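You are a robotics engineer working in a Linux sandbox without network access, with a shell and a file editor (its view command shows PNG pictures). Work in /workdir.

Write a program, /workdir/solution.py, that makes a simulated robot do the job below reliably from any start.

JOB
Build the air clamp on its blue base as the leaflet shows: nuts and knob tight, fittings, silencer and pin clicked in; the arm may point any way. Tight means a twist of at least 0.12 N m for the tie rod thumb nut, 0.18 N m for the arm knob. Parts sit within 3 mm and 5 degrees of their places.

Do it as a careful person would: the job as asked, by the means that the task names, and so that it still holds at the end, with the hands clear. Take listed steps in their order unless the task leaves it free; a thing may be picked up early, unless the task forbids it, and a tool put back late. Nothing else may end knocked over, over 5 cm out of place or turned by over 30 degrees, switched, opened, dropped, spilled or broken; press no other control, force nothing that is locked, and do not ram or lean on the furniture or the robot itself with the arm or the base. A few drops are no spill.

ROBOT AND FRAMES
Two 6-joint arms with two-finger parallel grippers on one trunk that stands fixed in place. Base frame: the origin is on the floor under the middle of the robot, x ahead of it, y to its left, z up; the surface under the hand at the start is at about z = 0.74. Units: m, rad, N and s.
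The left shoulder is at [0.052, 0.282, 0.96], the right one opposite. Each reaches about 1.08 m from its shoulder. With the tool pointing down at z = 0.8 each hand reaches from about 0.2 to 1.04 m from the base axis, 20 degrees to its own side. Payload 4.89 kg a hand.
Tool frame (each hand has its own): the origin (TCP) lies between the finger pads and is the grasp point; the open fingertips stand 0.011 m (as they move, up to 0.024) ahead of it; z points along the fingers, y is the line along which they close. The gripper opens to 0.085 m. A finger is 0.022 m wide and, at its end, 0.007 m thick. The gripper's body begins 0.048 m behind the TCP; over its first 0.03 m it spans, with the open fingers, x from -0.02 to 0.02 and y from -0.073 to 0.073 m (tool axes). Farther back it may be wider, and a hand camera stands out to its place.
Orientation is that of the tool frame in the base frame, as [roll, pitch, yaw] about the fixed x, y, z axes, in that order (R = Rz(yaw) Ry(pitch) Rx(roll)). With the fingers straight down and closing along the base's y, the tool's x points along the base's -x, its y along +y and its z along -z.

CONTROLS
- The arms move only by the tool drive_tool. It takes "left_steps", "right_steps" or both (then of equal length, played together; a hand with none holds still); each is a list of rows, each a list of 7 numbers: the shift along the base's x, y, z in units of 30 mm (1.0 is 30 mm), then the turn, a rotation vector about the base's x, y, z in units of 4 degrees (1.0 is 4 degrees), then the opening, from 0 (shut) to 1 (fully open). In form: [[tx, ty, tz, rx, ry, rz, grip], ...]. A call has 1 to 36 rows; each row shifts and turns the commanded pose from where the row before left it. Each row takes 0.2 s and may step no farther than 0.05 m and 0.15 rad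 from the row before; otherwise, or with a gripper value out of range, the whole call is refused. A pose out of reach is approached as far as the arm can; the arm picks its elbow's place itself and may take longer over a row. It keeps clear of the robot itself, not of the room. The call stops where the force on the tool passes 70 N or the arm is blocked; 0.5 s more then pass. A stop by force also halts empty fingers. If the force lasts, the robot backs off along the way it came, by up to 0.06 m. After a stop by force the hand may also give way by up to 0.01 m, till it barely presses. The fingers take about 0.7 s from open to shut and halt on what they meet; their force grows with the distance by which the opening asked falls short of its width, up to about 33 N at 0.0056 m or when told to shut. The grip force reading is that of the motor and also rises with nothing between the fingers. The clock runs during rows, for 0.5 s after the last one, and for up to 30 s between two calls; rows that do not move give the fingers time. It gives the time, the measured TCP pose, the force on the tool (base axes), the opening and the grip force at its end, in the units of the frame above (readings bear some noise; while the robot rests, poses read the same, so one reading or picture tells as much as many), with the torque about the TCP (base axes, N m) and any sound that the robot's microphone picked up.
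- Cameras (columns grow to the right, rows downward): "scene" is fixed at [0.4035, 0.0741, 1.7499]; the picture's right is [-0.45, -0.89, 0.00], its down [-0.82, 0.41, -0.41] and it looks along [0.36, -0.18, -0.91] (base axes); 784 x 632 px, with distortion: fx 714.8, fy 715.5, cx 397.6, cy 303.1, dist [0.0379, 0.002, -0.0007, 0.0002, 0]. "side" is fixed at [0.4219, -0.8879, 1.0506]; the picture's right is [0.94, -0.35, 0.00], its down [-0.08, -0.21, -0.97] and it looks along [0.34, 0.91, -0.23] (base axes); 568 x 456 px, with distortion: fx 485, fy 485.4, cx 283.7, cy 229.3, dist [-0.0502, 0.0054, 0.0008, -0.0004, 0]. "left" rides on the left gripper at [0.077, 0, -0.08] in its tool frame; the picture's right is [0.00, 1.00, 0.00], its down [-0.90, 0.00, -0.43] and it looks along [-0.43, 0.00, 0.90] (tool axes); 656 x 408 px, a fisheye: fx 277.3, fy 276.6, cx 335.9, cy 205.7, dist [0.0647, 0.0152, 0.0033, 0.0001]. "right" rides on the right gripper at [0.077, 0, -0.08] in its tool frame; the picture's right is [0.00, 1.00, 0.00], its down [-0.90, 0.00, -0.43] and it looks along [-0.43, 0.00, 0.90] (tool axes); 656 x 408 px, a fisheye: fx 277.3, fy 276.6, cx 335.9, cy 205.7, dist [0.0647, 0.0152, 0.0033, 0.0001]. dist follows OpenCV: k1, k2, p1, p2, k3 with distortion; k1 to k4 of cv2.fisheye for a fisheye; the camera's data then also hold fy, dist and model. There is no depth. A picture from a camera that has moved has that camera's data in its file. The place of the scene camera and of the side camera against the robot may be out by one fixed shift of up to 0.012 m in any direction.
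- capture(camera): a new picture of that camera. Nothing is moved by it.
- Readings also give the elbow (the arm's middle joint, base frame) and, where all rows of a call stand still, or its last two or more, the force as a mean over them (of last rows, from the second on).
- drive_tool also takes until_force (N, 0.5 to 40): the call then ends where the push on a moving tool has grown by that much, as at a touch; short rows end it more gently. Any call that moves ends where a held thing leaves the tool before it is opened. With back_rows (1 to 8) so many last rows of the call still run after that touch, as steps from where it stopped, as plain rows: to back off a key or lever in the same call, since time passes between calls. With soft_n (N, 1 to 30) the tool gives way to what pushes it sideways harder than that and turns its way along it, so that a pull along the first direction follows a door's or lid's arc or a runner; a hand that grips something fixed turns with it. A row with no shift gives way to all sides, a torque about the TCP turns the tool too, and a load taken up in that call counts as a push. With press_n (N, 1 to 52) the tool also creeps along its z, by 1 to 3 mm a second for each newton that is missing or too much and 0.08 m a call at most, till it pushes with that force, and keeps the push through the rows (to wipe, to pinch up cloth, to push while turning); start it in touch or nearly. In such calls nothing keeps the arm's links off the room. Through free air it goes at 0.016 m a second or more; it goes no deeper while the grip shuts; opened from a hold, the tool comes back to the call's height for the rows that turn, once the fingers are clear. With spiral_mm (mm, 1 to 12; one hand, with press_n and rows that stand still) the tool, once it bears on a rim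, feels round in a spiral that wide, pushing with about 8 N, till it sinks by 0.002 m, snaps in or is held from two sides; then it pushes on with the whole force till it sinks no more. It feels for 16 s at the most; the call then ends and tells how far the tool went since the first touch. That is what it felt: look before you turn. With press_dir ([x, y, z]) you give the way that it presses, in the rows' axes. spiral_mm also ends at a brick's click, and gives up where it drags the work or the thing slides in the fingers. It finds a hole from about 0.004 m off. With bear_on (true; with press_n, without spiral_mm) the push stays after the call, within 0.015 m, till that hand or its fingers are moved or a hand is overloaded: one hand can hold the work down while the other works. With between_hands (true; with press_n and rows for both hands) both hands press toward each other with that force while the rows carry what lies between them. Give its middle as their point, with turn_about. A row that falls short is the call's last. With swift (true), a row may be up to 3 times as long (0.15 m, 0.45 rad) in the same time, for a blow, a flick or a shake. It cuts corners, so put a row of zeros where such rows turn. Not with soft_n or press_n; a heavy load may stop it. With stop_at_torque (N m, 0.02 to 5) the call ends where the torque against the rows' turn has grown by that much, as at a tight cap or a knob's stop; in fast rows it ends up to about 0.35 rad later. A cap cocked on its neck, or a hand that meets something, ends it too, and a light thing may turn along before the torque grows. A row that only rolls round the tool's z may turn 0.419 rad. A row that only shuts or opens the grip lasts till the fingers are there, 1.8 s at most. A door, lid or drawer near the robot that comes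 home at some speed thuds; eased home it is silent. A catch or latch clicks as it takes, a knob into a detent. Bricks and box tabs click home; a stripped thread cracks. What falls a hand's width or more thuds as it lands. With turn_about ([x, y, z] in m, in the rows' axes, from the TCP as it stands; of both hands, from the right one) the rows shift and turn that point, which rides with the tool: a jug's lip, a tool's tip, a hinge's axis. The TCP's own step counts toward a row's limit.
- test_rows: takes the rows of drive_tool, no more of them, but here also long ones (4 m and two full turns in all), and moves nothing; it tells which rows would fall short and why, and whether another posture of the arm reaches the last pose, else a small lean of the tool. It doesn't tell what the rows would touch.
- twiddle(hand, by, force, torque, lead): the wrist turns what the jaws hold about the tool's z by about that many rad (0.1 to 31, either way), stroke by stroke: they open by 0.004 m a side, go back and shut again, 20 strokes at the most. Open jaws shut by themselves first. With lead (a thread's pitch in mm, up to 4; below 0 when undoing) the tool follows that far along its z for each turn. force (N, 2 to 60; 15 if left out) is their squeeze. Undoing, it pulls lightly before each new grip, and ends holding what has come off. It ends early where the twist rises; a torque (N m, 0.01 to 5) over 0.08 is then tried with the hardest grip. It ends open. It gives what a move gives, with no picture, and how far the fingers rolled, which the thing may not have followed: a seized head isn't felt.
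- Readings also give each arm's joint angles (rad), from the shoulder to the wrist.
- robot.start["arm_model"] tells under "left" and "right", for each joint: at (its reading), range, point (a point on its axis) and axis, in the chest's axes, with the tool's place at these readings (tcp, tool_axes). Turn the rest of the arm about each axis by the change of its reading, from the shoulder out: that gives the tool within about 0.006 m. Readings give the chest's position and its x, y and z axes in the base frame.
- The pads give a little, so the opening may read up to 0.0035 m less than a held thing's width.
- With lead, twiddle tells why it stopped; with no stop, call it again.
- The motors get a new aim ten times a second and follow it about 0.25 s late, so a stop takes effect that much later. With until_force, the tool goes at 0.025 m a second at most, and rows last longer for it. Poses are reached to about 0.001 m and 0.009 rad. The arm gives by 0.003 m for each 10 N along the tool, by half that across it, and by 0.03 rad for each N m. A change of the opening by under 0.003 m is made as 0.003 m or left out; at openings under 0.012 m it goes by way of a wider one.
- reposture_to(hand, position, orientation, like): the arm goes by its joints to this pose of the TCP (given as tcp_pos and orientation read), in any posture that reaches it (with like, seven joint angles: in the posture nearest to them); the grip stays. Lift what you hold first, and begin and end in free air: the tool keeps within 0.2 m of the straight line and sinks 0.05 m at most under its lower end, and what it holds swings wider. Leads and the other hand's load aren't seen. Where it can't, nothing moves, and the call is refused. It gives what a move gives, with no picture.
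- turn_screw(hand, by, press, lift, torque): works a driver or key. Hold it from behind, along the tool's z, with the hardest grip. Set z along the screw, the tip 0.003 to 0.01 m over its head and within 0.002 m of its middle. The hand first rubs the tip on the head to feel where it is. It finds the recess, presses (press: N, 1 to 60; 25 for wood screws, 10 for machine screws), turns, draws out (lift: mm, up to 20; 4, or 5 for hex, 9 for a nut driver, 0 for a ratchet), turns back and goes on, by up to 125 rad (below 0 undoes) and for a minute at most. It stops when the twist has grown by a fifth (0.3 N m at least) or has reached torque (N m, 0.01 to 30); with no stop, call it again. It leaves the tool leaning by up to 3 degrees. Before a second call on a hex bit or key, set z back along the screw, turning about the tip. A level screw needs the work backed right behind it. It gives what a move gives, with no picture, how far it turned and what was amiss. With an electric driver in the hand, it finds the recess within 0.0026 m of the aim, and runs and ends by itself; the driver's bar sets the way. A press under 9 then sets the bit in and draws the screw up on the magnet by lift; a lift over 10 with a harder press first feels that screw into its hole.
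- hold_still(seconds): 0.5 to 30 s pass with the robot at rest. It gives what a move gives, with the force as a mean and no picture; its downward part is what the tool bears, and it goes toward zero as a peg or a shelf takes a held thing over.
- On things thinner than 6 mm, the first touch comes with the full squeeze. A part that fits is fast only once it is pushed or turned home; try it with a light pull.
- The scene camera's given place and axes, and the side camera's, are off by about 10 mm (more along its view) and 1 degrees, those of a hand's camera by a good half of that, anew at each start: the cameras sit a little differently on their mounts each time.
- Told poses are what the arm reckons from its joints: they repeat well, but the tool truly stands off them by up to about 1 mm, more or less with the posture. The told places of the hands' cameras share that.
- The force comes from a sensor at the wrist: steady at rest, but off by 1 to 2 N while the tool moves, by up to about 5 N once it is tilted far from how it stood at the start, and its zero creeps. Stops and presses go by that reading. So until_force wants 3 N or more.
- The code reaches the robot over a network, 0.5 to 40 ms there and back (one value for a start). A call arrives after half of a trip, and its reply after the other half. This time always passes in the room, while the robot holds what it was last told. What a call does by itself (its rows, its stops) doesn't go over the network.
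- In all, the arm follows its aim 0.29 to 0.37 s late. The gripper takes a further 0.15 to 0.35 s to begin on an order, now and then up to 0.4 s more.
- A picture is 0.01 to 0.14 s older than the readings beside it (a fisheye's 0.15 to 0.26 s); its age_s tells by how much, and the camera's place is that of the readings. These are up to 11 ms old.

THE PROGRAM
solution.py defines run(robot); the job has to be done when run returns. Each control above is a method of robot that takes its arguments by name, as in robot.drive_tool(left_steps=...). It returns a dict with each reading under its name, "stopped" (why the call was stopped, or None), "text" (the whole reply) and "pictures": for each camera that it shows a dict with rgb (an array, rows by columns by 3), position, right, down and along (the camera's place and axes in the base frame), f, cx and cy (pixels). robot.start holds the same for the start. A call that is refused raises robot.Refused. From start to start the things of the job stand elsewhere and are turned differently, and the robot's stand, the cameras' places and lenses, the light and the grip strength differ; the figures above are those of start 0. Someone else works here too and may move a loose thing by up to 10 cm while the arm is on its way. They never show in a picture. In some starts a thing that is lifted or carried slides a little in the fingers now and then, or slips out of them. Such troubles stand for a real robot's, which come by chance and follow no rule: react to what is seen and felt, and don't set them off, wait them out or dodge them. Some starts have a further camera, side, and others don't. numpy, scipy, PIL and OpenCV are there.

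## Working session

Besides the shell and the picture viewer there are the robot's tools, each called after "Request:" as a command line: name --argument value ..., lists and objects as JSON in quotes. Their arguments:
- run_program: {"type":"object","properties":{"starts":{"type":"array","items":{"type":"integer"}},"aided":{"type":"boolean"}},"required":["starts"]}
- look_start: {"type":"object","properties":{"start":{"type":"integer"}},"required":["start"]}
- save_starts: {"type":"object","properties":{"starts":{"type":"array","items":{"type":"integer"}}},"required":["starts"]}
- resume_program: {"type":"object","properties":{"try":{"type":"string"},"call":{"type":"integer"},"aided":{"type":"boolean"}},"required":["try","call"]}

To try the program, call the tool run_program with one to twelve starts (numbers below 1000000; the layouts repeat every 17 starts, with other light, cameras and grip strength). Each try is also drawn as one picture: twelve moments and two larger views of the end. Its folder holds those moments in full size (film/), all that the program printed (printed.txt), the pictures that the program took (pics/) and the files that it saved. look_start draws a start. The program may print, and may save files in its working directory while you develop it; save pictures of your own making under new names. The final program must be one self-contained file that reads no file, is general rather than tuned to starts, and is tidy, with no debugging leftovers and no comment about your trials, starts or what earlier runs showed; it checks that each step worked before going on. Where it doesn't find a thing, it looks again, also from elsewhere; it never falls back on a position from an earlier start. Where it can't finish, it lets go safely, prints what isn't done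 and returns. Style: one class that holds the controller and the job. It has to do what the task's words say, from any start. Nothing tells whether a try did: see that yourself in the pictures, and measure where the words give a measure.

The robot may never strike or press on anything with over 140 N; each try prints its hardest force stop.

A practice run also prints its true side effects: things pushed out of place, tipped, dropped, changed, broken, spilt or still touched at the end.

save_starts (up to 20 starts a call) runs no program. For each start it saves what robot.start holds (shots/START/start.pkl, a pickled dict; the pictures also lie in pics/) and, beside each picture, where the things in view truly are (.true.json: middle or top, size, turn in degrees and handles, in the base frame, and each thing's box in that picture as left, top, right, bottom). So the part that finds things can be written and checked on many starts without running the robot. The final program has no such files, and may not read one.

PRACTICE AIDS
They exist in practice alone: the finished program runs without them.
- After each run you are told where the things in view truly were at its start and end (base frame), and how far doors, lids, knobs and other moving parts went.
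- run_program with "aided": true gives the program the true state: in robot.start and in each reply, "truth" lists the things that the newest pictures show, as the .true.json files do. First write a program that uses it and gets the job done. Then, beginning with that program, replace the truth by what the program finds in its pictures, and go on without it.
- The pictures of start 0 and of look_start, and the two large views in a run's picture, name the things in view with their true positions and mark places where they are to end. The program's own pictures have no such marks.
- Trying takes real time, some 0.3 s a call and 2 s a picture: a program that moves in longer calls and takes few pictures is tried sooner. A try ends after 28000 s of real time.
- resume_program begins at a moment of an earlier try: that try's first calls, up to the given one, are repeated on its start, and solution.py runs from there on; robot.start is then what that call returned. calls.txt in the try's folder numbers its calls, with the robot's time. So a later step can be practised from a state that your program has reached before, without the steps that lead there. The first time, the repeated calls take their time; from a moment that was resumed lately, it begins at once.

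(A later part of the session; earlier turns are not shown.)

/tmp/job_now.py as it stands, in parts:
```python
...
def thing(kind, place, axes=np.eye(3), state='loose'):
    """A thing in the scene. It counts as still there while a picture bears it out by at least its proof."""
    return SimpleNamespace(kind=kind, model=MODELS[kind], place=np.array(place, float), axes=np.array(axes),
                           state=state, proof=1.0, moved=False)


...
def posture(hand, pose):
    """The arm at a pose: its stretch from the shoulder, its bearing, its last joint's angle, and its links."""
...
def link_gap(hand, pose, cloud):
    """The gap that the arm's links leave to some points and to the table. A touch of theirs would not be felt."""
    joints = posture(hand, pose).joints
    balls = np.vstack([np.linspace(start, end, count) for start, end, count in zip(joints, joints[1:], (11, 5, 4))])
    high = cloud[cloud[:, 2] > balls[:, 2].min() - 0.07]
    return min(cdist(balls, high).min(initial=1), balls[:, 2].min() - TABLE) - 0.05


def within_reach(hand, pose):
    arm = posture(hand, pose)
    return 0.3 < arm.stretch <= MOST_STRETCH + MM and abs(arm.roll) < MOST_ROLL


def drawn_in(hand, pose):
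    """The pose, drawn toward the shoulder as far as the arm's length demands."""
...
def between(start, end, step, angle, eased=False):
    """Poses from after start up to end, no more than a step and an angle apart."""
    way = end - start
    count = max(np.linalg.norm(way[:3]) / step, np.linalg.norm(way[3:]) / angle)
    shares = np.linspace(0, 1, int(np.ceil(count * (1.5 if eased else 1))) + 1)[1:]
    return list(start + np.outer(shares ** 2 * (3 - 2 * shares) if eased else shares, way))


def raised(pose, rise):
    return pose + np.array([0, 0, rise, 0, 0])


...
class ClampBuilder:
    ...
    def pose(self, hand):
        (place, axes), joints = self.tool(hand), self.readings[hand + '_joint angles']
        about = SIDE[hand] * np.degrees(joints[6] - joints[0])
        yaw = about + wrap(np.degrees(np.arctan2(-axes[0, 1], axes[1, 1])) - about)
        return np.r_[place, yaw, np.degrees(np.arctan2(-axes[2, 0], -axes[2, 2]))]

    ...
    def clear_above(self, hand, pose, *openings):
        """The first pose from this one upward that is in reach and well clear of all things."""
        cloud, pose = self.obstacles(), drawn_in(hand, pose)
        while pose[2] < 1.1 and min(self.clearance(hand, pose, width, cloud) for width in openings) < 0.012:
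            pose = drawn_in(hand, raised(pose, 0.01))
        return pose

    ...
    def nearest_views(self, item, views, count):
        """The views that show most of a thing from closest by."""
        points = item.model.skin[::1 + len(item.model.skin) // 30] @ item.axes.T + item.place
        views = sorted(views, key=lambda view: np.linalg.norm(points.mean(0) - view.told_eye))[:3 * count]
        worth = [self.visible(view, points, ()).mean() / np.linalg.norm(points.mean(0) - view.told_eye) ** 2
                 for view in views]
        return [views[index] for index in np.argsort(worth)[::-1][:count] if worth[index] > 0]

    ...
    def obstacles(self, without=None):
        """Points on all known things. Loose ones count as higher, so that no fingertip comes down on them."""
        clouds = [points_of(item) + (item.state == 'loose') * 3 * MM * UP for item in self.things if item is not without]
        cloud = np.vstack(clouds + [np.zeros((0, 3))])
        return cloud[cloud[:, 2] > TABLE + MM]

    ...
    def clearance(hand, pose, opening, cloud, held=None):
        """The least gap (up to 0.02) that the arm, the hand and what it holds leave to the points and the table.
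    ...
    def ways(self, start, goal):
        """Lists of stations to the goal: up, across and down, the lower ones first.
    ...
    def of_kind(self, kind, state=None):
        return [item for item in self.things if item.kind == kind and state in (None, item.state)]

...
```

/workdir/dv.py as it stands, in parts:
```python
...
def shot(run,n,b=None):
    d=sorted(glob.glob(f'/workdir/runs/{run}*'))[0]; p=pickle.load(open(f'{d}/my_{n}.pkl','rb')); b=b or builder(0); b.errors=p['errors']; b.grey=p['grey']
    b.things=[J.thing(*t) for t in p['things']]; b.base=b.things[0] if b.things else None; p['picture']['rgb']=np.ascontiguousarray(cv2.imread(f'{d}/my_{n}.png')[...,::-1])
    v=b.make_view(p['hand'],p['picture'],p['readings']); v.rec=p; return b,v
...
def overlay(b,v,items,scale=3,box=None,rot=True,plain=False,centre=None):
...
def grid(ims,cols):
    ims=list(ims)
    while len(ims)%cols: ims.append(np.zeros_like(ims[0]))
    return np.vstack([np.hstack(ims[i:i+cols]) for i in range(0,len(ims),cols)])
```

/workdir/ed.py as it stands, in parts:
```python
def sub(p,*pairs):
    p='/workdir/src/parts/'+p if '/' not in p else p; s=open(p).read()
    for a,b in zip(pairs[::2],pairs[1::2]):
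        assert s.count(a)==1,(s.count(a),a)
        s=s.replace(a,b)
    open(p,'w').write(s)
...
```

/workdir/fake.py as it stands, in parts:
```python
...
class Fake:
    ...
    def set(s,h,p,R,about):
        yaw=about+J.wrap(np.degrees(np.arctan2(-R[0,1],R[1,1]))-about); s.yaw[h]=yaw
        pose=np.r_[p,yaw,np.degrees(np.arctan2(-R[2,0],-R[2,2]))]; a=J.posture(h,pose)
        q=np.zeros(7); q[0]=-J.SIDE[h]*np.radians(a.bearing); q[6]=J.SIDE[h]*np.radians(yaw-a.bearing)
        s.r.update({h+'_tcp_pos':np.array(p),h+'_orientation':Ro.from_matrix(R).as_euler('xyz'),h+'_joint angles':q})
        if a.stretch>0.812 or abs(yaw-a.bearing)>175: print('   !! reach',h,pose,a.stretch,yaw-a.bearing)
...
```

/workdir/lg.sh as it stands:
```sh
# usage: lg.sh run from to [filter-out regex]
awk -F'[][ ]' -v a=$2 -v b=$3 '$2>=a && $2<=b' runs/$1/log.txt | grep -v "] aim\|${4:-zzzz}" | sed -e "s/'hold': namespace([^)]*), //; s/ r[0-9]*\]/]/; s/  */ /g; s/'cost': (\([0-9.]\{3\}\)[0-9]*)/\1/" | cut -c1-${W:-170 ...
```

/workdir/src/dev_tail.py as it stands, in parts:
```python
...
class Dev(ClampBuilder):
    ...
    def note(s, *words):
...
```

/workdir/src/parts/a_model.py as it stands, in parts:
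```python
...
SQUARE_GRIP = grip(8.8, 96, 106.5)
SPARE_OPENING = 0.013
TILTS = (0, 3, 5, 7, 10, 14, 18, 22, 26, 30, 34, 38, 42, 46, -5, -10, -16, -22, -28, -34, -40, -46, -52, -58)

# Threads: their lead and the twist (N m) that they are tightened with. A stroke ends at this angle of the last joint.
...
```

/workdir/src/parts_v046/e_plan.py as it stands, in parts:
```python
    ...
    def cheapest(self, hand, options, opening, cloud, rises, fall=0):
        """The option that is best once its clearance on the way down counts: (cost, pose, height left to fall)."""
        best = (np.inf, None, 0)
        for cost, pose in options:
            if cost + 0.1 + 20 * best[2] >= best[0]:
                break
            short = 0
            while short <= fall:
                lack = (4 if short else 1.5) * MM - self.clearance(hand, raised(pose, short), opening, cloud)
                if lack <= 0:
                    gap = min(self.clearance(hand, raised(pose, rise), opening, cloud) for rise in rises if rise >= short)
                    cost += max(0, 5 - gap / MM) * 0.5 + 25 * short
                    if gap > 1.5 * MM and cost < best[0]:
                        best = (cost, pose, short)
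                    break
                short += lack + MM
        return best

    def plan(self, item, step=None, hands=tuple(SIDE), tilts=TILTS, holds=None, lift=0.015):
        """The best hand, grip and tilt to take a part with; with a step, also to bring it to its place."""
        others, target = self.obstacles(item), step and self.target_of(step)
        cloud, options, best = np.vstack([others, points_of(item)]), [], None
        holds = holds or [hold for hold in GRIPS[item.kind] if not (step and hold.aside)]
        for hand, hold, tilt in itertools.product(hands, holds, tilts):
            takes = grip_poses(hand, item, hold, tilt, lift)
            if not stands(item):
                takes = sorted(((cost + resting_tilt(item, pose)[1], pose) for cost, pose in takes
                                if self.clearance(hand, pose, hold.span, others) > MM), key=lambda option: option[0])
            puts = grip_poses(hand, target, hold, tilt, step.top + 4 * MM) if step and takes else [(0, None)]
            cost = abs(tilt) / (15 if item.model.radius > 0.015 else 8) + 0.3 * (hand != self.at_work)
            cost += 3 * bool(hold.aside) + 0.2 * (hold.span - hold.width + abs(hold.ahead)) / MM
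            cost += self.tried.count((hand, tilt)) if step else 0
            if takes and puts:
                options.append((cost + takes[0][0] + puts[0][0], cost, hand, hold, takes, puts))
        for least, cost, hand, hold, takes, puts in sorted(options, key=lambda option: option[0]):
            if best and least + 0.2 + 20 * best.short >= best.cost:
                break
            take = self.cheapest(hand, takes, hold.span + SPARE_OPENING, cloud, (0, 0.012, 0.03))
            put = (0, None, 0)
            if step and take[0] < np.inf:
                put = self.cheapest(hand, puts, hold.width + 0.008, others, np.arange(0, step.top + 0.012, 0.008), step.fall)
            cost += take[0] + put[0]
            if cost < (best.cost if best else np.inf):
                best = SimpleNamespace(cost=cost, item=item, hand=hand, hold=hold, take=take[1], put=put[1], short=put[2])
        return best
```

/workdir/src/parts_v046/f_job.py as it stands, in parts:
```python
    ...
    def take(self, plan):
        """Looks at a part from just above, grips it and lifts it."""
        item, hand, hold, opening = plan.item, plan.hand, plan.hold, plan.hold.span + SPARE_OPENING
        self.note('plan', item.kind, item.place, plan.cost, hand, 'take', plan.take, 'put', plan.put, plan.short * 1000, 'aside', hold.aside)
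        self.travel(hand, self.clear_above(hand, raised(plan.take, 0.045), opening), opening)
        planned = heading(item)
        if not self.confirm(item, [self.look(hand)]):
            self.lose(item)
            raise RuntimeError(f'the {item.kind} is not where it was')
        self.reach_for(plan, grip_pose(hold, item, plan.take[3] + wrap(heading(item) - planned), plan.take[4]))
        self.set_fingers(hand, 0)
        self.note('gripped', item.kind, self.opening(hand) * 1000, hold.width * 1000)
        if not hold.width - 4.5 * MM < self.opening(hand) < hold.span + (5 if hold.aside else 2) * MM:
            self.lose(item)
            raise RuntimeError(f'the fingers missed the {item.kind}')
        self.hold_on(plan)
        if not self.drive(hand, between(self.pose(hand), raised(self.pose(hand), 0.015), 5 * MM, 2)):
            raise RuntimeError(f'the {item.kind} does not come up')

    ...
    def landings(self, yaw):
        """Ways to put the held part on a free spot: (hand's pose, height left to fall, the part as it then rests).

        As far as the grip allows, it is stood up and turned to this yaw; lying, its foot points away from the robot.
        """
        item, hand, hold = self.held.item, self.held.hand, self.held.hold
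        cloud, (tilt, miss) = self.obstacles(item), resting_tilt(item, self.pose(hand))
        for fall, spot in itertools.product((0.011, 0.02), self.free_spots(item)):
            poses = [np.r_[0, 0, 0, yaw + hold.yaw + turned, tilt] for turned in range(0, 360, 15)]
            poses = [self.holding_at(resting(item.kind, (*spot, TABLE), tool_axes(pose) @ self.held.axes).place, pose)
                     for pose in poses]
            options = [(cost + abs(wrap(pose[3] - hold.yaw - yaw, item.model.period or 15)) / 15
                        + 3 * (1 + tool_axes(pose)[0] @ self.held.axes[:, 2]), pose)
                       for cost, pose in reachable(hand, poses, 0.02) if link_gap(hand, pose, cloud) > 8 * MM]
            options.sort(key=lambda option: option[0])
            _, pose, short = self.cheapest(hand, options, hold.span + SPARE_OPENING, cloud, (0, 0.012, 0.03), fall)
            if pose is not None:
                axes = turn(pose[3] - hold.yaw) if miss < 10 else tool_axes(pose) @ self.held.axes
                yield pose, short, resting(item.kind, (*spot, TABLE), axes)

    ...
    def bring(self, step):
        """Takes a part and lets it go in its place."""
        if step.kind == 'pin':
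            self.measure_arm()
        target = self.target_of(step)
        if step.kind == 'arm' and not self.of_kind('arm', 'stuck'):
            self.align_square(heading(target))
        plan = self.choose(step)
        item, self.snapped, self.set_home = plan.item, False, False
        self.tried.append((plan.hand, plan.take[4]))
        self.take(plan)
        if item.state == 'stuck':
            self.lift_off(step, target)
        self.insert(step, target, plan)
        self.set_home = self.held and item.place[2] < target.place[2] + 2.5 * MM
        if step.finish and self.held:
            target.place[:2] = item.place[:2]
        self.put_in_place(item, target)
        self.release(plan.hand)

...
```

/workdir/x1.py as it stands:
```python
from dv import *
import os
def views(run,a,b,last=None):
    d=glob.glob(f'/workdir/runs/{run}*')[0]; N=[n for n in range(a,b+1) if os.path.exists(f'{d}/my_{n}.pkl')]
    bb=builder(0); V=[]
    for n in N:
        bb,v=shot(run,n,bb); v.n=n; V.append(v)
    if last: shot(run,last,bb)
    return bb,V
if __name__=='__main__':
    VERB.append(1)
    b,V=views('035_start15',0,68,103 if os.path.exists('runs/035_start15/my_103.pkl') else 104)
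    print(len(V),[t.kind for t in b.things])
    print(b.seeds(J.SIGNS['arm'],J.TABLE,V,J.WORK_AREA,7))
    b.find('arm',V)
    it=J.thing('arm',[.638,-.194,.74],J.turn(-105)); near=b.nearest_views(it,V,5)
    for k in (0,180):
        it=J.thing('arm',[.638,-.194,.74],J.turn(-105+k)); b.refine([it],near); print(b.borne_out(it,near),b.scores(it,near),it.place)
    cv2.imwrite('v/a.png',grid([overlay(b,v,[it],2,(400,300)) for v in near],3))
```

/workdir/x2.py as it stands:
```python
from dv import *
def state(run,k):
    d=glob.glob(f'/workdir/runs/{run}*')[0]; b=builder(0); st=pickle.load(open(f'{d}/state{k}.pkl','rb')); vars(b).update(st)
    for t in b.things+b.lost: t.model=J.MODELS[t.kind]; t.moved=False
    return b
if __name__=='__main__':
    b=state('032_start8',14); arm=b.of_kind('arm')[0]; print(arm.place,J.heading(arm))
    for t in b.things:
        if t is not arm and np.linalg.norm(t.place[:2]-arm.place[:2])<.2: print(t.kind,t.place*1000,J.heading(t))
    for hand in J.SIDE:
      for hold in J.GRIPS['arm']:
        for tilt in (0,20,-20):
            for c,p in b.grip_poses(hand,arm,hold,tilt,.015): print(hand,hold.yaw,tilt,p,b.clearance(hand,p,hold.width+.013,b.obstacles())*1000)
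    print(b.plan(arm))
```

```bash
cd /workdir && cat > b5.py <<'E'
from x1 import *
b,v=shot('046_start83',663)
b.readings={**b.readings,**v.rec['readings']}; b.at_work='left'
it=b.of_kind('silencer')[0]
print(b.pose('left'))
plan=b.plan(it); print(plan.hand,plan.take,plan.cost)
op=plan.hold.span+J.SPARE_OPENING; cloud=b.obstacles()
for r in (0,.012,.02,.03,.045,.06,.08):
    p=J.raised(plan.take,r); q=J.drawn_in('left',p)
    print(r,q,J.posture('left',p).stretch,J.within_reach('left',q),b.clearance('left',q,op,cloud)*1000,J.link_gap('left',q,cloud)*1000)
print(b.clear_above('left',J.raised(plan.take,.045),op))
goal=J.drawn_in('left',J.raised(plan.take,.03)); start=b.pose('left')
for st in list(b.ways(start,goal))[:4]:
    P=[J.drawn_in('left',p) for leg in zip(st,st[1:]) for p in J.between(*leg,.012,6)]
    print([round(b.clearance('left',p,op,cloud)*1000,1) for p in P],[round(J.link_gap('left',p,cloud)*1000,1) for p in P])
E
python b5.py;  W=200 ./lg.sh 046_start81 140 175 "stroke" | head -30
```

```text
[   0.786   -0.157    0.882 -107.316   25.898]
left [   0.785   -0.157    0.767 -107.45    26.   ] 4.2338949120515235
0 [   0.785   -0.157    0.767 -107.45    26.   ] 0.7848124370846131 True 4.234733493077263 189.77327587111787
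0.012 [   0.785   -0.157    0.779 -107.45    26.   ] 0.7852064187356065 True 4.2289078188800895 201.77327587111787
0.02 [   0.785   -0.157    0.787 -107.45    26.   ] 0.7855708067625314 True 6.225895240066566 209.77327587111787
0.03 [   0.785   -0.157    0.797 -107.45    26.   ] 0.7861405459298972 True 4.505972579412883 219.7732758711178
0.045 [   0.785   -0.157    0.812 -107.45    26.   ] 0.7872325934760898 True -8.702915095358321 234.77327587111768
0.06 [   0.785   -0.157    0.827 -107.45    26.   ] 0.788608492540642 True -10.50408218123684 249.7732758711176
0.08 [   0.785   -0.157    0.847 -107.45    26.   ] 0.7908819668838509 True -4.755855499767571 269.7732758711176
[   0.785   -0.157    0.882 -107.45    26.   ]
[np.float64(5.6), np.float64(1.0), np.float64(-3.6), np.float64(-8.2), np.float64(-10.6), np.float64(-10.6), np.float64(-5.0), np.float64(4.5)] [np.float64(293.7), np.float64(283.1), np.float64(272.6), np.float64(262.0), np.float64(251.5), np.float64(240.9), np.float64(230.3), np.float64(219.8)]
[np.float64(5.0), np.float64(-0.2), np.float64(-5.4), np.float64(-10.1), np.float64(-10.5), np.float64(-9.6), np.float64(-3.0), np.float64(4.5)] [np.float64(292.4), np.float64(280.5), np.float64(268.6), np.float64(256.7), np.float64(244.8), np.float64(236.4), np.float64(228.1), np.float64(219.8)]
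[np.float64(5.2), np.float64(0.2), np.float64(-4.8), np.float64(-8.7), np.float64(-10.5), np.float64(-10.5), np.float64(-4.5), np.float64(4.5)] [np.float64(292.8), np.float64(281.3), np.float64(269.8), np.float64(259.8), np.float64(249.8), np.float64(239.8), np.float64(229.8), np.float64(219.8)]
[np.float64(6.2), np.float64(1.5), np.float64(-3.2), np.float64(-7.9), np.float64(-10.5), np.float64(-10.5), np.float64(-5.1), np.float64(4.5)] [np.float64(294.8), np.float64(284.1), np.float64(273.3), np.float64(262.6), np.float64(251.9), np.float64(241.2), np.float64(230.5), np.float64(219.8)]
[140 308s] follow barrel 1 [-0.492 0.527 -0. ] 0.42 1.93
[140 308s] truth-est (([ 0.216, -0.166, 0. ]), 97.0, 0)
[140 308s] seated piston ring 0.00 2.98
[140 308s] === STEP 5 buffer ring MB 335
[140 308s] plan buffer ring [0.971 0.083 0.74 ] 3.36 left take [ 0.971 0.083 0.767 -30. 18. ] put [ 0.863 0.04 0.823 -14.97 18. ] 36.26 aside 0.00
[142 312s] confirm buffer ring 2.33 [ 0.251 -0.094 -0. ] -0.00
[145 317s] gripped buffer ring 26.90 27.80
[146 317s] truth-est (([-0.364, 0.283, 0. ]), -105.0, 0)
[146 317s] slide buffer ring -0.22 1.64
[147 319s] FORCED DROP buffer ring 10 14
[149 323s] CALL drive_tool thud
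[151 325s] LOST buffer ring [0.892 0.051 0.906] [([0.948, 0.095, 0.744], -106.0, 0), ([0.864, 0.04, 0.77], 109.0, 0)]
[151 325s] TROUBLE the buffer ring slipped out of the fingers
[153 328s] route -0.01
[157 339s] fallen buffer ring [((2.85), ([948., 96., 744.]), 0)]
[157 339s] plan buffer ring [0.948 0.096 0.74 ] 4.75 left take [ 0.948 0.099 0.767 -90. 26. ] put [ 0.861 0.041 0.823 -14.97 26. ] 32.96 aside 0.00
[157 339s] route -0.01
[157 339s] TROUBLE the left hand has no free way
[165 365s] follow barrel 3 [-0.304 0.275 0. ] 0.42 2.03
[165 365s] plan buffer ring [0.948 0.096 0.74 ] 5.15 left take [ 0.948 0.1 0.767 -90. 30. ] put [ 0.86 0.041 0.823 -14.97 30. ] 31.23 aside 0.00
[167 371s] confirm buffer ring 2.32 [-0.189 -0.749 0. ] -0.00
[170 376s] gripped buffer ring 27.30 27.80
[171 376s] truth-est (([ 0.632, -0.176, 0. ]), -105.0, 0)
[171 376s] slide buffer ring 0 0.00
[174 384s] truth-est (([-0.317, -0.48 , -0.5 ]), -31.0, 0)
[174 384s] slide buffer ring -0.57 0.98
```

```bash
cd /workdir && grep -n "FORCED\|TROUBLE" runs/046_start76/log.txt | cut -c1-120 | head -20; W=230 ./lg.sh 046_start76 640 800 "stroke\|truth-est\|slide " | head -70
```

```text
58:[121 284s r389] TROUBLE the piston rod slipped out of the fingers
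79:[163 400s r532] TROUBLE the piston rod is not where it was
133:[240 569s r696] FORCED DROP head 15 34
136:[244 577s r703] TROUBLE the head slipped out of the fingers
175:[304 716s r843] FORCED DROP nut 11 21
177:[308 722s r847] TROUBLE the nut slipped out of the fingers
206:[377 887s r1110] TROUBLE the nut slipped out of the fingers
235:[452 1081s r1328] FORCED DROP nut 13 16
240:[466 1112s r1349] TROUBLE the nut is not on its thread
244:[541 1308s r1644] TROUBLE the nut was not found
265:[659 1676s r2041] TROUBLE the nut is upside down
304:[750 1896s r2397] TROUBLE the fingers missed the nut
309:[832 2137s r2758] TROUBLE the nut was not found
314:[914 2379s r3041] TROUBLE the nut was not found
319:[997 2585s r3301] TROUBLE the nut was not found
324:[1079 2850s r3592] TROUBLE the nut was not found
331:[1174 3128s r3887] TROUBLE the nut was not found
335:[1250 3310s r4091] TROUBLE the nut was not found
341:[1339 3569s r4373] TROUBLE the nut was not found
345:[1415 3781s r4596] TROUBLE the nut was not found
[640 1632s] gripped nut 14.90 15.70
[642 1634s] set down nut [ 0.804 -0.141 0.767 -60.024 -60. ] [0. 0. 1.] 0
[646 1644s] plan nut [ 0.795 -0.125 0.74 ] 1.15 left take [ 0.794 -0.124 0.776 -30.024 3. ] put [ 0.881 0.075 0.882 29.976 3. ] 0 aside 0.00
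[649 1658s] confirm nut 1.70 [-0.12 -0.397 -0. ] -60.02
[652 1663s] gripped nut 15.60 15.70
[658 1675s] touch nut [ 0.374 0.211 -6.501] [-0.1, 0.8, 1.5] 0
[659 1676s] TROUBLE the nut is upside down
[659 1676s] set down nut [ 0.794 0.175 0.776 -15.024 3. ] [-0.002 0. -1. ] 0
[669 1702s] follow head 3 [ 0.055 -0.454 -0. ] -0.56 2.32
[669 1702s] plan nut [0.795 0.175 0.762] 13.84 left take [ 0.789 0.175 0.767 -0.024 30. ] put None 0 aside 0.00
[671 1711s] confirm nut 1.82 [ 0.433 -0.044 -0. ] -15.02
[674 1716s] gripped nut 14.90 15.70
[676 1718s] set down nut [ 0.782 0.187 0.754 44.976 -60. ] [-0.707 -0.707 0.002] 9.37
[680 1729s] plan nut [0.778 0.183 0.748] 4.01 left take [ 0.759 0.164 0.767 44.976 30. ] put None 0 aside 0.00
[682 1735s] confirm nut 1.90 [ 0.922 1.891 -0. ] 43.19
[685 1740s] gripped nut 14.90 15.70
[687 1742s] set down nut [ 0.805 0.192 0.766 59.976 -60. ] [0. 0. 1.] 0
[691 1754s] plan nut [0.795 0.175 0.74 ] 0.39 left take [ 0.795 0.175 0.775 -15.024 0. ] put [ 0.883 0.076 0.881 29.976 0. ] 0 aside 0.00
[693 1760s] confirm nut 1.40 [ 0.199 0.241 -0. ] 59.98
[696 1764s] gripped nut 15.60 15.70
[702 1773s] touch nut [-0.014 0.023 0.004] [-0.3, 0.9, 1.5] 0
[704 1776s] screw nut left [ 0.883 0.076 0.881 29.976 0. ]
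[739 1863s] tighten [0.0, 0.09, 0.21] 9.68 15.20 None
[743 1868s] follow head 1 [ 0.185 -0.207 -0. ] -0.67 2.65
[743 1868s] === STEP 13 nut MB 386
[743 1868s] plan nut [ 0.896 -0.026 0.763] 16.48 right take [ 0.899 -0.023 0.783 100.298 18. ] put None 0 aside 0.00
[746 1890s] confirm nut 0.49 [ 2.717 -3.281 0. ] -90.82
[746 1890s] route -0.00
[749 1896s] gripped nut 0.00 15.70
[750 1896s] LOST nut [ 0.899 -0.03 0.763] [([0.845, 0.004, 0.851], -67.0, 0), ([0.902, 0.03, 0.761], -117.0, 0), ([0.883, 0.003, 0.851], -114.0, 0), ([0.883, 0.075, 0.851], -158.0, 0)]
[750 1896s] TROUBLE the fingers missed the nut
[758 1916s] fallen nut []
[792 1993s] fallen nut []
```

```bash
cd /workdir && W=230 ./lg.sh 046_start76 445 640 "stroke\|slide " | head -50; cat > b6.py <<'E'
from x1 import *
run='046_start76'
N=[n for n in range(751,792) if os.path.exists(f'runs/{run}/my_{n}.pkl')]
ims=[]
b,V=views(run,751,792)
it=J.thing('nut',[.902,.03,.75])
for v in b.nearest_views(it,V,8):
    ims.append(overlay(b,v,[it],3,(400,400),plain=True)); print(v.n)
cv2.imwrite('v/a.png',grid(ims,4))
E
python b6.py
```

```text
[447 1075s] confirm nut 2.11 [-0.053 0.082 -0. ] -0.00
[450 1080s] gripped nut 14.90 15.70
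[451 1080s] truth-est (([ 0.747, 0.225, -0. ]), -80.0, 0)
[452 1081s] FORCED DROP nut 13 16
[454 1087s] CALL drive_tool thud
[456 1088s] LOST nut [0.88 0.075 0.88 ] [([0.845, 0.004, 0.851], -67.0, 0), ([0.902, 0.03, 0.761], -117.0, 0), ([0.883, 0.003, 0.851], -114.0, 0), ([0.825, -0.155, 0.747], 22.0, 90)]
[458 1091s] screw nut left [ 0.883 0.076 0.881 29.976 0. ]
[464 1109s] LOST nut [0.883 0.076 0.846] [([0.845, 0.004, 0.851], -67.0, 0), ([0.902, 0.03, 0.761], -117.0, 0), ([0.883, 0.003, 0.851], -114.0, 0), ([0.825, -0.155, 0.747], 22.0, 90)]
[466 1112s] TROUBLE the nut is not on its thread
[474 1129s] fallen nut []
[507 1211s] fallen nut []
[541 1308s] fallen nut []
[541 1308s] TROUBLE the nut was not found
[549 1358s] fallen nut []
[583 1436s] fallen nut []
[617 1529s] fallen nut [((0.58), ([794., -14., 765.]), 115), ((0.36), ([883., -16., 760.]), 4)]
[623 1574s] fallen nut []
[629 1597s] fallen nut [((0.76), ([896., -15., 764.]), 87)]
[635 1618s] follow head 3 [ 0.079 -0.499 -0. ] -0.46 2.54
[635 1618s] plan nut [ 0.829 -0.165 0.748] 8.01 right take [ 0.819 -0.142 0.767 -67.5 26. ] put None 0 aside 0.00
[637 1627s] confirm nut 1.96 [ 0.208 0.034 -0. ] -67.83
[640 1632s] gripped nut 14.90 15.70
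756
754
758
769
786
771
767
784
```

View /workdir/v/a.png

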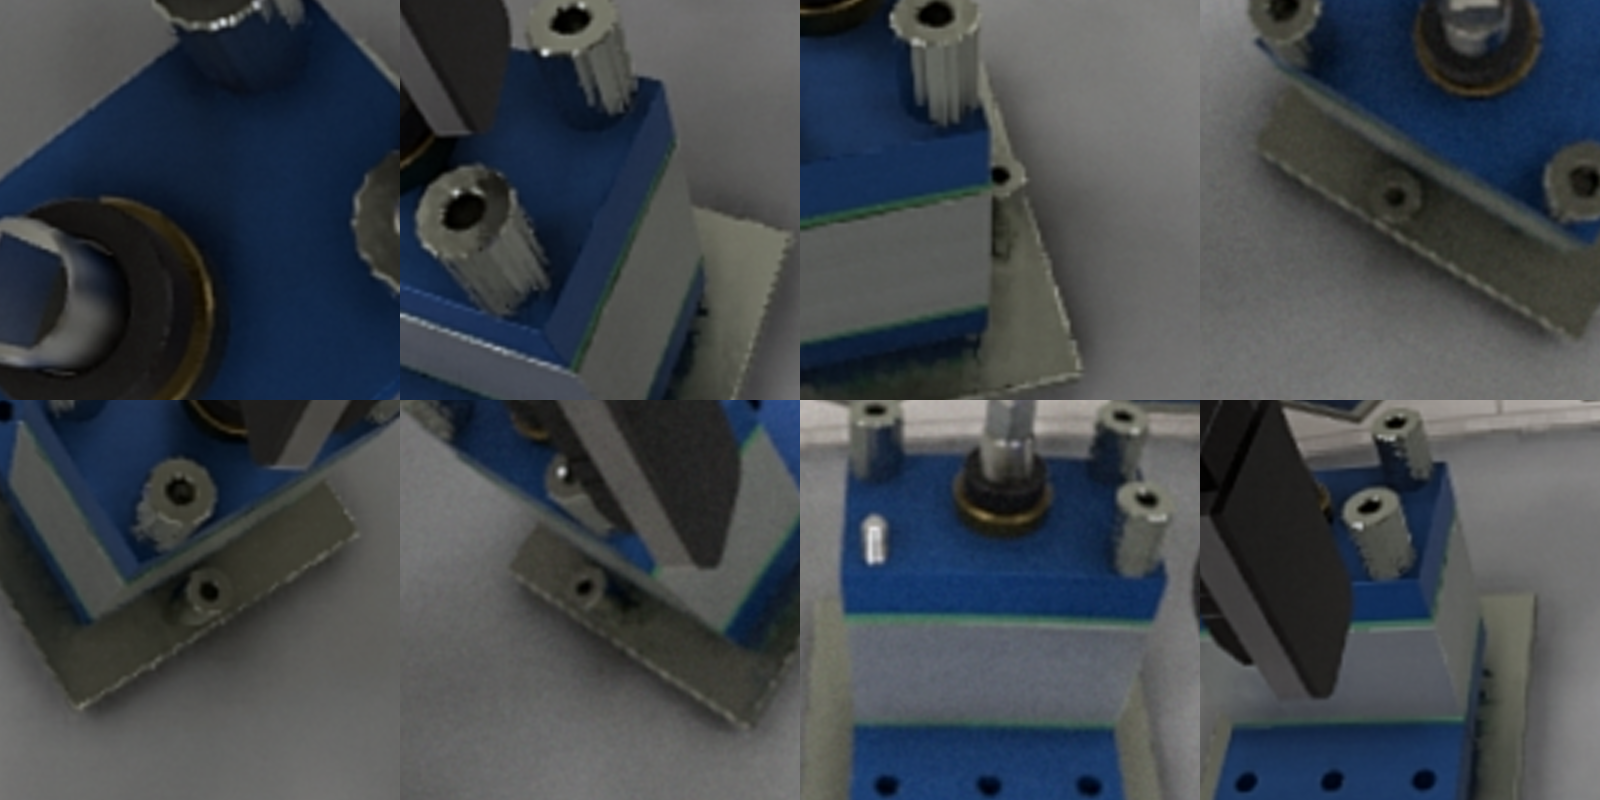

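```bash
cd /workdir && W=260 ./lg.sh 046_start76 365 447 "stroke" | head -40
```

```text
[368 873s] follow head 1 [ 0.708 -0.519 -0. ] -0.58 2.49
[368 873s] === STEP 11 nut MB 338
[368 873s] plan nut [ 0.767 -0.217 0.74 ] 1.48 right take [ 0.764 -0.217 0.776 -0.001 7. ] put [ 0.881 0.001 0.882 59.976 7. ] 0 aside 0.00
[370 878s] confirm nut 1.06 [ 0.091 -0.052 -0. ] -0.00
[373 883s] gripped nut 14.90 15.70
[374 883s] truth-est (([ 0.192, 0.195, -0. ]), -22.0, 1)
[374 883s] slide nut 0.44 1.73
[376 887s] CALL drive_tool stopped in row 9 (right hand): the held thing left the tool; the commanded pose is now the measured one None
[377 887s] LOST nut [ 0.826 -0.103 0.764] [([0.845, 0.004, 0.851], -68.0, 0), ([0.942, -0.068, 0.751], -91.0, 0), ([0.978, -0.285, 0.751], -165.0, 0), ([0.825, -0.155, 0.747], 22.0, 90)]
[377 887s] TROUBLE the nut slipped out of the fingers
[385 903s] confirm pin 1.64 [ 0.392 0.206 -0. ] -0.00
[385 903s] fallen nut [((0.98), ([ 824., -155., 748.]), 90)]
[391 933s] fallen nut [((1.05), ([ 824., -155., 748.]), 90)]
[391 933s] plan nut [ 0.977 -0.285 0.74 ] 1.53 right take [ 0.973 -0.285 0.777 0.002 10. ] put [ 0.881 0. 0.883 59.976 10. ] 0 aside 0.00
[393 942s] confirm nut 1.87 [ 0.215 0.308 -0. ] 0.00
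[396 947s] gripped nut 14.90 15.70
[397 947s] truth-est (([ 0.494, -0.211, -0.001]), -158.0, 0)
[397 947s] slide nut -0.16 2.26
[400 954s] truth-est (([0.531, 0.133, 0.68 ]), -98.0, 0)
[400 954s] slide nut -1.06 1.72
[402 957s] touch nut [ 0.149 -0.236 -0.299] [0.4, -0.2, 0.9] 0
[404 960s] screw nut left [ 0.881 0.005 0.882 -30.024 5. ]
[440 1057s] CALL drive_tool stopped in row 21 (left hand): the torque grew by the amount asked; the commanded pose is now the measured one None
[440 1057s] tighten [-0.11, -0.06, -0.02] -30.88 15.20 stopped in row 21 (left hand): the torque grew by the amount asked; the commanded pose is now the measured one
[444 1061s] follow head 1 [ 0.542 -0.328 -0. ] -0.77 2.60
[444 1061s] === STEP 12 nut MB 338
[444 1061s] plan nut [ 0.941 -0.067 0.74 ] 2.49 right take [ 0.939 -0.069 0.777 29.999 14. ] put [ 0.88 0.074 0.883 29.976 14. ] 0 aside 0.00
[447 1075s] confirm nut 2.11 [-0.053 0.082 -0. ] -0.00
```

```bash
cd /workdir && python - <<'E'
from ed import *
sub('a_model.py',"SPARE_OPENING = 0.013\n","SPARE_OPENING = 0.013\nAPPROACH = (0, 0.012, 0.03, 0.05, 0.075)\n")
sub('e_plan.py',"cloud, (0, 0.012, 0.03))","cloud, APPROACH)",
"gap = min(self.clearance(hand, raised(pose, rise), opening, cloud) for rise in rises if rise >= short)",
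"gap = min(self.clearance(hand, drawn_in(hand, raised(pose, rise)), opening, cloud)\n                              for rise in rises if rise >= short)",
"cost += self.tried.count((hand, tilt)) if step else 0","cost += self.tried.count((hand, tilt)) * (item.state != 'built')")
sub('f_job.py',"cloud, (0, 0.012, 0.03), fall)","cloud, APPROACH, fall)",
"        self.tried.append((plan.hand, plan.take[4]))\n","",
"        self.note('plan', item.kind","        self.tried.append((hand, plan.take[4]))\n        self.note('plan', item.kind")
E
cat > b7.py <<'E'
import glob,re,collections
for f in sorted(glob.glob('runs/04[0-9]_start*/log.txt')):
    run=f.split('/')[1]; L=open(f).read().splitlines(); dropped=False; step=None; seen=set()
    for i,l in enumerate(L):
        if '=== STEP' in l: step=l.split('STEP')[1].split('MB')[0]; dropped=False; first=True
        if 'FORCED' in l or 'slipped' in l or 'left the tool' in l or 'thud' in l: dropped=True
        if 'TROUBLE' in l and not dropped and (step,l.split('TROUBLE')[1]) not in seen:
            seen.add((step,l.split('TROUBLE')[1])); print(run[:3],run[9:],step,re.sub(r' \d+s r\d+','',l)[:90])
E
python b7.py; cat fake.py | head -90
```

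```text
040 42  2 barrel  [103] TROUBLE the barrel is not where it was
040 43  6 gasket  [180] TROUBLE the fingers missed the gasket
040 43  6 gasket  [210] TROUBLE no gasket can be taken
040 51  19 pin  [788] TROUBLE the pin is not where it was
040 52  13 nut  [597] TROUBLE the nut is upside down
040 53  4 piston ring  [199] TROUBLE the piston ring is not in its seat
040 53  4 piston ring  [204] TROUBLE the piston ring is not where it was
040 53  4 piston ring  [280] TROUBLE the piston ring was not found
041 55  7 head  [178] TROUBLE the head is not where it was
041 56  2 barrel  [114] TROUBLE no barrel can be taken
041 59  13 nut  [491] TROUBLE the nut is not where it was
041 60  0 buffer ring  [74] TROUBLE the fingers missed the buffer ring
041 62 None [175] TROUBLE the nut was not found
041 63  2 barrel  [121] TROUBLE the barrel is not where it was
042 66  14 arm  [457] TROUBLE the arm is not where it was
042 68  6 gasket  [288] TROUBLE no gasket can be taken
042 70  12 nut  [348] TROUBLE the nut is not where it was
042 73  0 buffer ring  [75] TROUBLE the fingers missed the buffer ring
042 75  7 head  [172] TROUBLE the head is not where it was
042 79  0 buffer ring  [83] TROUBLE the buffer ring is not where it was
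044 68  6 gasket  [293] TROUBLE no gasket can be taken
045 71  7 head  [197] TROUBLE the head is not where it was
046 76  13 nut  [750] TROUBLE the fingers missed the nut
046 76  13 nut  [832] TROUBLE the nut was not found
046 77  4 piston ring  [151] TROUBLE the fingers missed the piston ring
046 77  6 gasket  [192] TROUBLE the fingers met something over the gasket
046 78  7 head  [188] TROUBLE the head is not where it was
046 82  13 nut  [537] TROUBLE the nut is upside down
046 85  19 pin  [672] TROUBLE the pin is not where it was
046 85  19 pin  [773] TROUBLE the pin was not found
046 88  8 bush  [273] TROUBLE the bush is not where it was
"""kinematic stand-in robot: exercises control flow and routes offline"""
from x2 import *
from scipy.spatial.transform import Rotation as Ro
class Fake:
    class Refused(Exception): pass
    def __init__(s,b):
        s.b=b; s.r=dict(b.readings); s.n=0; s.rows=0; s.strokes=s.flipped=0; s.yaw={}
        for h in J.SIDE:
            s.set(h,b.aims[h].place,b.aims[h].axes,0); s.r[h+'_opening']=b.asked[h]
    def set(s,h,p,R,about):
        yaw=about+J.wrap(np.degrees(np.arctan2(-R[0,1],R[1,1]))-about); s.yaw[h]=yaw
        pose=np.r_[p,yaw,np.degrees(np.arctan2(-R[2,0],-R[2,2]))]; a=J.posture(h,pose)
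        q=np.zeros(7); q[0]=-J.SIDE[h]*np.radians(a.bearing); q[6]=J.SIDE[h]*np.radians(yaw-a.bearing)
        s.r.update({h+'_tcp_pos':np.array(p),h+'_orientation':Ro.from_matrix(R).as_euler('xyz'),h+'_joint angles':q})
        if a.stretch>0.812 or abs(yaw-a.bearing)>175: print('   !! reach',h,pose,a.stretch,yaw-a.bearing)
    def drive_tool(s,left_steps=None,right_steps=None,**o):
        h='left' if left_steps else 'right'; rows=np.array(left_steps or right_steps); s.n+=1; s.rows+=len(rows); b=s.b
        assert len(rows)<=36 and np.linalg.norm(rows[:,:3],axis=1).max()*.03<=.05 and rows[:,6].min()>=0 and rows[:,6].max()<=1
        s.r=dict(s.r); s.r.update(stopped=None,text='',heard='')
        if o.get('until_force') and rows[0,6]==0 and not b.held: rows=rows[:-1]; s.r['stopped']='touch'
        if o.get('until_force') and b.held and J.STEPS[b.done].finish and rows[0,2]<0 and b.held.item.place[2]>.76 and np.linalg.norm((b.held.item.place-b.base.place)[:2])<.07:
            if b.done==13 and not s.flipped: s.flipped=1
            else: rows[:,2]*=(b.held.item.place[2]-b.target_of(J.STEPS[b.done]).place[2])/(-rows[:,2].sum()*.03); s.r['stopped']='touch'
        if o.get('stop_at_torque'):
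            s.strokes+=1
            if s.strokes>=7: rows=rows[:len(rows)//2]; s.r['stopped']='torque'
            if s.strokes>=8: s.strokes=0
        if o.get('press_n'): s.r['heard']='a snap'
        for row in rows:
            R=Ro.from_euler('xyz',s.r[h+'_orientation']).as_matrix(); w=np.radians(row[3:6]*4)
            assert np.linalg.norm(w)<=.15 or (np.linalg.norm(w)<=.419 and np.linalg.norm(np.cross(w,R[:,2]))<.01),w
            s.set(h,s.r[h+'_tcp_pos']+row[:3]*.03,cv2.Rodrigues(w)[0]@R,s.yaw[h])
        g=rows[-1,6]*.085; s.r[h+'_opening']=max(g,s.width-.001) if s.width and g<s.width else g
        return s.r
def prepared(run,k=0):
    b=state(run,k)
    for t in b.things: t.proof=1
    if not b.of_kind('arm'): b.things.append(J.thing('arm',[.7,.1,.74],J.turn(40)))
    f=b.robot=Fake(b); b.readings=f.r; f.width=0
    def wrapm(name,pre):
        g=getattr(b,name); setattr(b,name,lambda *a:(pre(*a),g(*a))[1])
    wrapm('reach_for',lambda p,*a:setattr(f,'width',p.hold.width)); wrapm('align_square',lambda *a:setattr(f,'width',.009)); wrapm('click',lambda *a:setattr(f,'width',0))
    b.look=lambda h:None; b.confirm=lambda *a:True; b.slide_seen=lambda:0; b.follow_base=b.check_seated=lambda *a:None
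    b.measure_arm=lambda:b.circle(b.of_kind('arm')[0].place); b.survey=lambda:None
    b.mark=lambda:None
    b.note=lambda *w: (w[0] in('TROUBLE','shadowed','set down') or w[0]=='route' and w[1]<0) and print('  ',b.done,*w,flush=True)
    return b
if __name__=='__main__':
    for i in eval(sys.argv[1]):
        b=prepared(f'{sys.argv[2]}_start{i}'); t=time.time(); b.build(); print(i,'calls',b.robot.n,'rows',b.robot.rows,round(time.time()-t),'s',flush=True)
```

```bash
cd /workdir && (timeout 560 python fake.py "[54,55,56,57,58,59,60,61,63]" 041 | grep -v '!! reach' > /tmp/f1.txt &  timeout 560 python fake.py "[66,67,68,69,70,79]" 042 | grep -v '!! reach' > /tmp/f2.txt; timeout 200 python fake.py "[81,82]" 046 | grep -v '!! reach' >> /tmp/f2.txt; wait); cat /tmp/f1.txt /tmp/f2.txt | cut -c1-150
```

```text
   13 TROUBLE the nut is upside down
   13 set down nut [  0.72    0.024   0.755 -90.044 -60.   ] [ 0.001  0.998 -0.07 ] 8.421277923271017
   13 set down nut [   0.715    0.031    0.766 -105.044  -60.   ] [0. 0. 1.] 0
The air clamp is built.
54 calls 461 rows 3737 60 s
   13 TROUBLE the nut is upside down
   13 set down nut [ 0.795  0.075  0.775 29.949  0.   ] [-0. -0. -1.] 0
   13 set down nut [  0.745   0.059   0.753 -90.051 -60.   ] [0.001 1.    0.   ] 9.755514097426973
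   13 set down nut [  0.755   0.067   0.766  59.949 -60.   ] [0. 0. 1.] 0
   14 set down arm [  0.791   0.105   0.768 -50.     30.   ] [0. 0. 1.] 0
The air clamp is built.
55 calls 478 rows 3746 64 s
   2 set down barrel [ 0.664  0.157  0.802 -0.057 30.   ] [0. 0. 1.] 0
   13 TROUBLE the nut is upside down
   13 set down nut [ 0.792 -0.026  0.777 14.943 18.   ] [ 0.  0. -1.] 0
   13 set down nut [   0.791   -0.015    0.753 -105.057  -60.   ] [ 0.26   0.966 -0.   ] 9.75551410271985
   13 set down nut [  0.8    -0.006   0.766  74.943 -60.   ] [0. 0. 1.] 0
The air clamp is built.
56 calls 479 rows 3867 64 s
   13 TROUBLE the nut is upside down
   13 set down nut [ 0.792 -0.026  0.777 14.986 14.   ] [ 0.  0. -1.] 0
   13 set down nut [  0.741  -0.034   0.753 104.986 -60.   ] [ 0.259 -0.966 -0.   ] 9.755514104858584
   13 set down nut [  0.74   -0.031   0.766 104.986 -60.   ] [0. 0. 1.] 0
The air clamp is built.
57 calls 465 rows 3619 72 s
   13 TROUBLE the nut is upside down
   13 set down nut [ 0.792  0.173  0.777 29.991 10.   ] [ 0.  0. -1.] 0
   13 set down nut [   0.716    0.084    0.753 -105.009  -60.   ] [ 0.259  0.966 -0.   ] 9.755514101356829
   13 set down nut [  0.73    0.092   0.766  59.991 -60.   ] [0. 0. 1.] 0
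The air clamp is built.
58 calls 472 rows 3810 60 s
   13 TROUBLE the nut is upside down
   13 set down nut [ 0.792  0.173  0.777 29.967 10.   ] [ 0.  0. -1.] 0
   13 set down nut [   0.716    0.059    0.753 -105.033  -60.   ] [ 0.259  0.966 -0.   ] 9.755514102066261
   13 set down nut [  0.73    0.067   0.766  59.967 -60.   ] [0. 0. 1.] 4.370804151043945
The air clamp is built.
59 calls 474 rows 3997 67 s
   13 TROUBLE the nut is upside down
   13 set down nut [  0.772   0.188   0.753 149.974 -60.   ] [ 0.866 -0.5   -0.   ] 9.755514101136228
   13 set down nut [  0.804   0.191   0.767  59.974 -60.   ] [0. 0. 1.] 0
The air clamp is built.
60 calls 463 rows 3729 58 s
   13 TROUBLE the nut is upside down
   13 set down nut [ 0.793  0.124  0.777 29.908 18.   ] [ 0.  0. -1.] 0
   13 set down nut [  0.72    0.034   0.753 -90.092 -60.   ] [ 0.002  1.    -0.   ] 9.75551410213776
   13 set down nut [  0.73    0.042   0.766  59.908 -60.   ] [0. 0. 1.] 0
The air clamp is built.
61 calls 470 rows 3804 72 s
   13 TROUBLE the nut is upside down
   13 set down nut [  0.798   0.023   0.777 -30.024 -10.   ] [-0.  0. -1.] 0
   13 set down nut [  0.741   0.016   0.753 104.976 -60.   ] [ 0.258 -0.966  0.   ] 9.75551409662084
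   13 set down nut [  0.735   0.017   0.766 119.976 -60.   ] [0. 0. 1.] 0
   13 TROUBLE the nut is upside down
   13 set down nut [ 0.783  0.155  0.762 59.961 38.   ] [0.501 0.866 0.   ] 4.26262172037833
   13 set down nut [  0.805   0.192   0.766  59.961 -60.   ] [0. 0. 1.] 0
The air clamp is built.
66 calls 464 rows 3859 65 s
   13 TROUBLE the nut is upside down
   13 set down nut [ 0.795  0.025  0.775 14.994  0.   ] [ 0.  0. -1.] 0
   13 set down nut [  0.741   0.016   0.753 104.994 -60.   ] [ 0.259 -0.966 -0.   ] 9.755514105204085
   13 set down nut [  0.735   0.017   0.766 119.994 -60.   ] [0. 0. 1.] 0
The air clamp is built.
67 calls 464 rows 3543 68 s
   13 TROUBLE the nut is upside down
   13 set down nut [ 0.795  0.075  0.775 29.97   0.   ] [ 0.  0. -1.] 0
   13 set down nut [  0.745   0.059   0.753 -90.03  -60.   ] [ 0.001  1.    -0.   ] 9.755514105446336
   13 set down nut [  0.755   0.067   0.766  59.97  -60.   ] [0. 0. 1.] 0
The air clamp is built.
68 calls 471 rows 3795 66 s
   13 TROUBLE the nut is upside down
   13 set down nut [ 0.792  0.173  0.777 29.962 10.   ] [ 0.  0. -1.] 0
   13 set down nut [  0.731   0.208   0.753 149.962 -60.   ] [ 0.866 -0.501 -0.   ] 9.755514105297566
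   13 set down nut [  0.805   0.192   0.766  59.962 -60.   ] [0. 0. 1.] 0
The air clamp is built.
69 calls 472 rows 3760 56 s
   13 TROUBLE the nut is upside down
   13 set down nut [ 0.792  0.024  0.776 14.981  7.   ] [ 0.  0. -1.] 0
   13 set down nut [  0.741   0.016   0.753 104.981 -60.   ] [ 0.259 -0.966 -0.   ] 9.75551410490066
   13 set down nut [  0.735   0.017   0.766 119.981 -60.   ] [0. 0. 1.] 0
The air clamp is built.
70 calls 465 rows 3593 57 s
   0 set down buffer ring [  0.645   0.075   0.765 -14.991   0.   ] [0. 0. 1.] 0
   13 TROUBLE the nut is upside down
   13 set down nut [ 0.795  0.075  0.775 30.009  0.   ] [ 0.  0. -1.] 0
   13 set down nut [  0.745   0.059   0.753 -89.991 -60.   ] [-0.  1. -0.] 9.755514105410697
   13 set down nut [  0.755   0.067   0.766  60.009 -60.   ] [0. 0. 1.] 0
The air clamp is built.
79 calls 479 rows 3825 80 s
   13 TROUBLE the nut is upside down
   13 set down nut [ 0.792  0.173  0.777 30.03  10.   ] [-0. -0. -1.] 0
   13 set down nut [  0.72    0.084   0.753 -89.97  -60.   ] [-0.001  1.     0.   ] 9.7555141042
   13 set down nut [  0.73    0.092   0.766  60.03  -60.   ] [0. 0. 1.] 0
The air clamp is built.
81 calls 471 rows 3732 76 s
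   2 set down barrel [  0.649  -0.107   0.802  -0.02  -22.   ] [0. 0. 1.] 0
   13 TROUBLE the nut is upside down
   13 set down nut [ 0.795  0.075  0.775 29.98   0.   ] [ 0.  0. -1.] 0
   13 set down nut [  0.745   0.059   0.753 -90.02  -60.   ] [ 0.  1. -0.] 9.755514105831471
   13 set down nut [  0.755   0.067   0.766  59.98  -60.   ] [0. 0. 1.] 0
   14 route -1.98558645974449e-05
The air clamp is built.
82 calls 480 rows 3780 69 s
```

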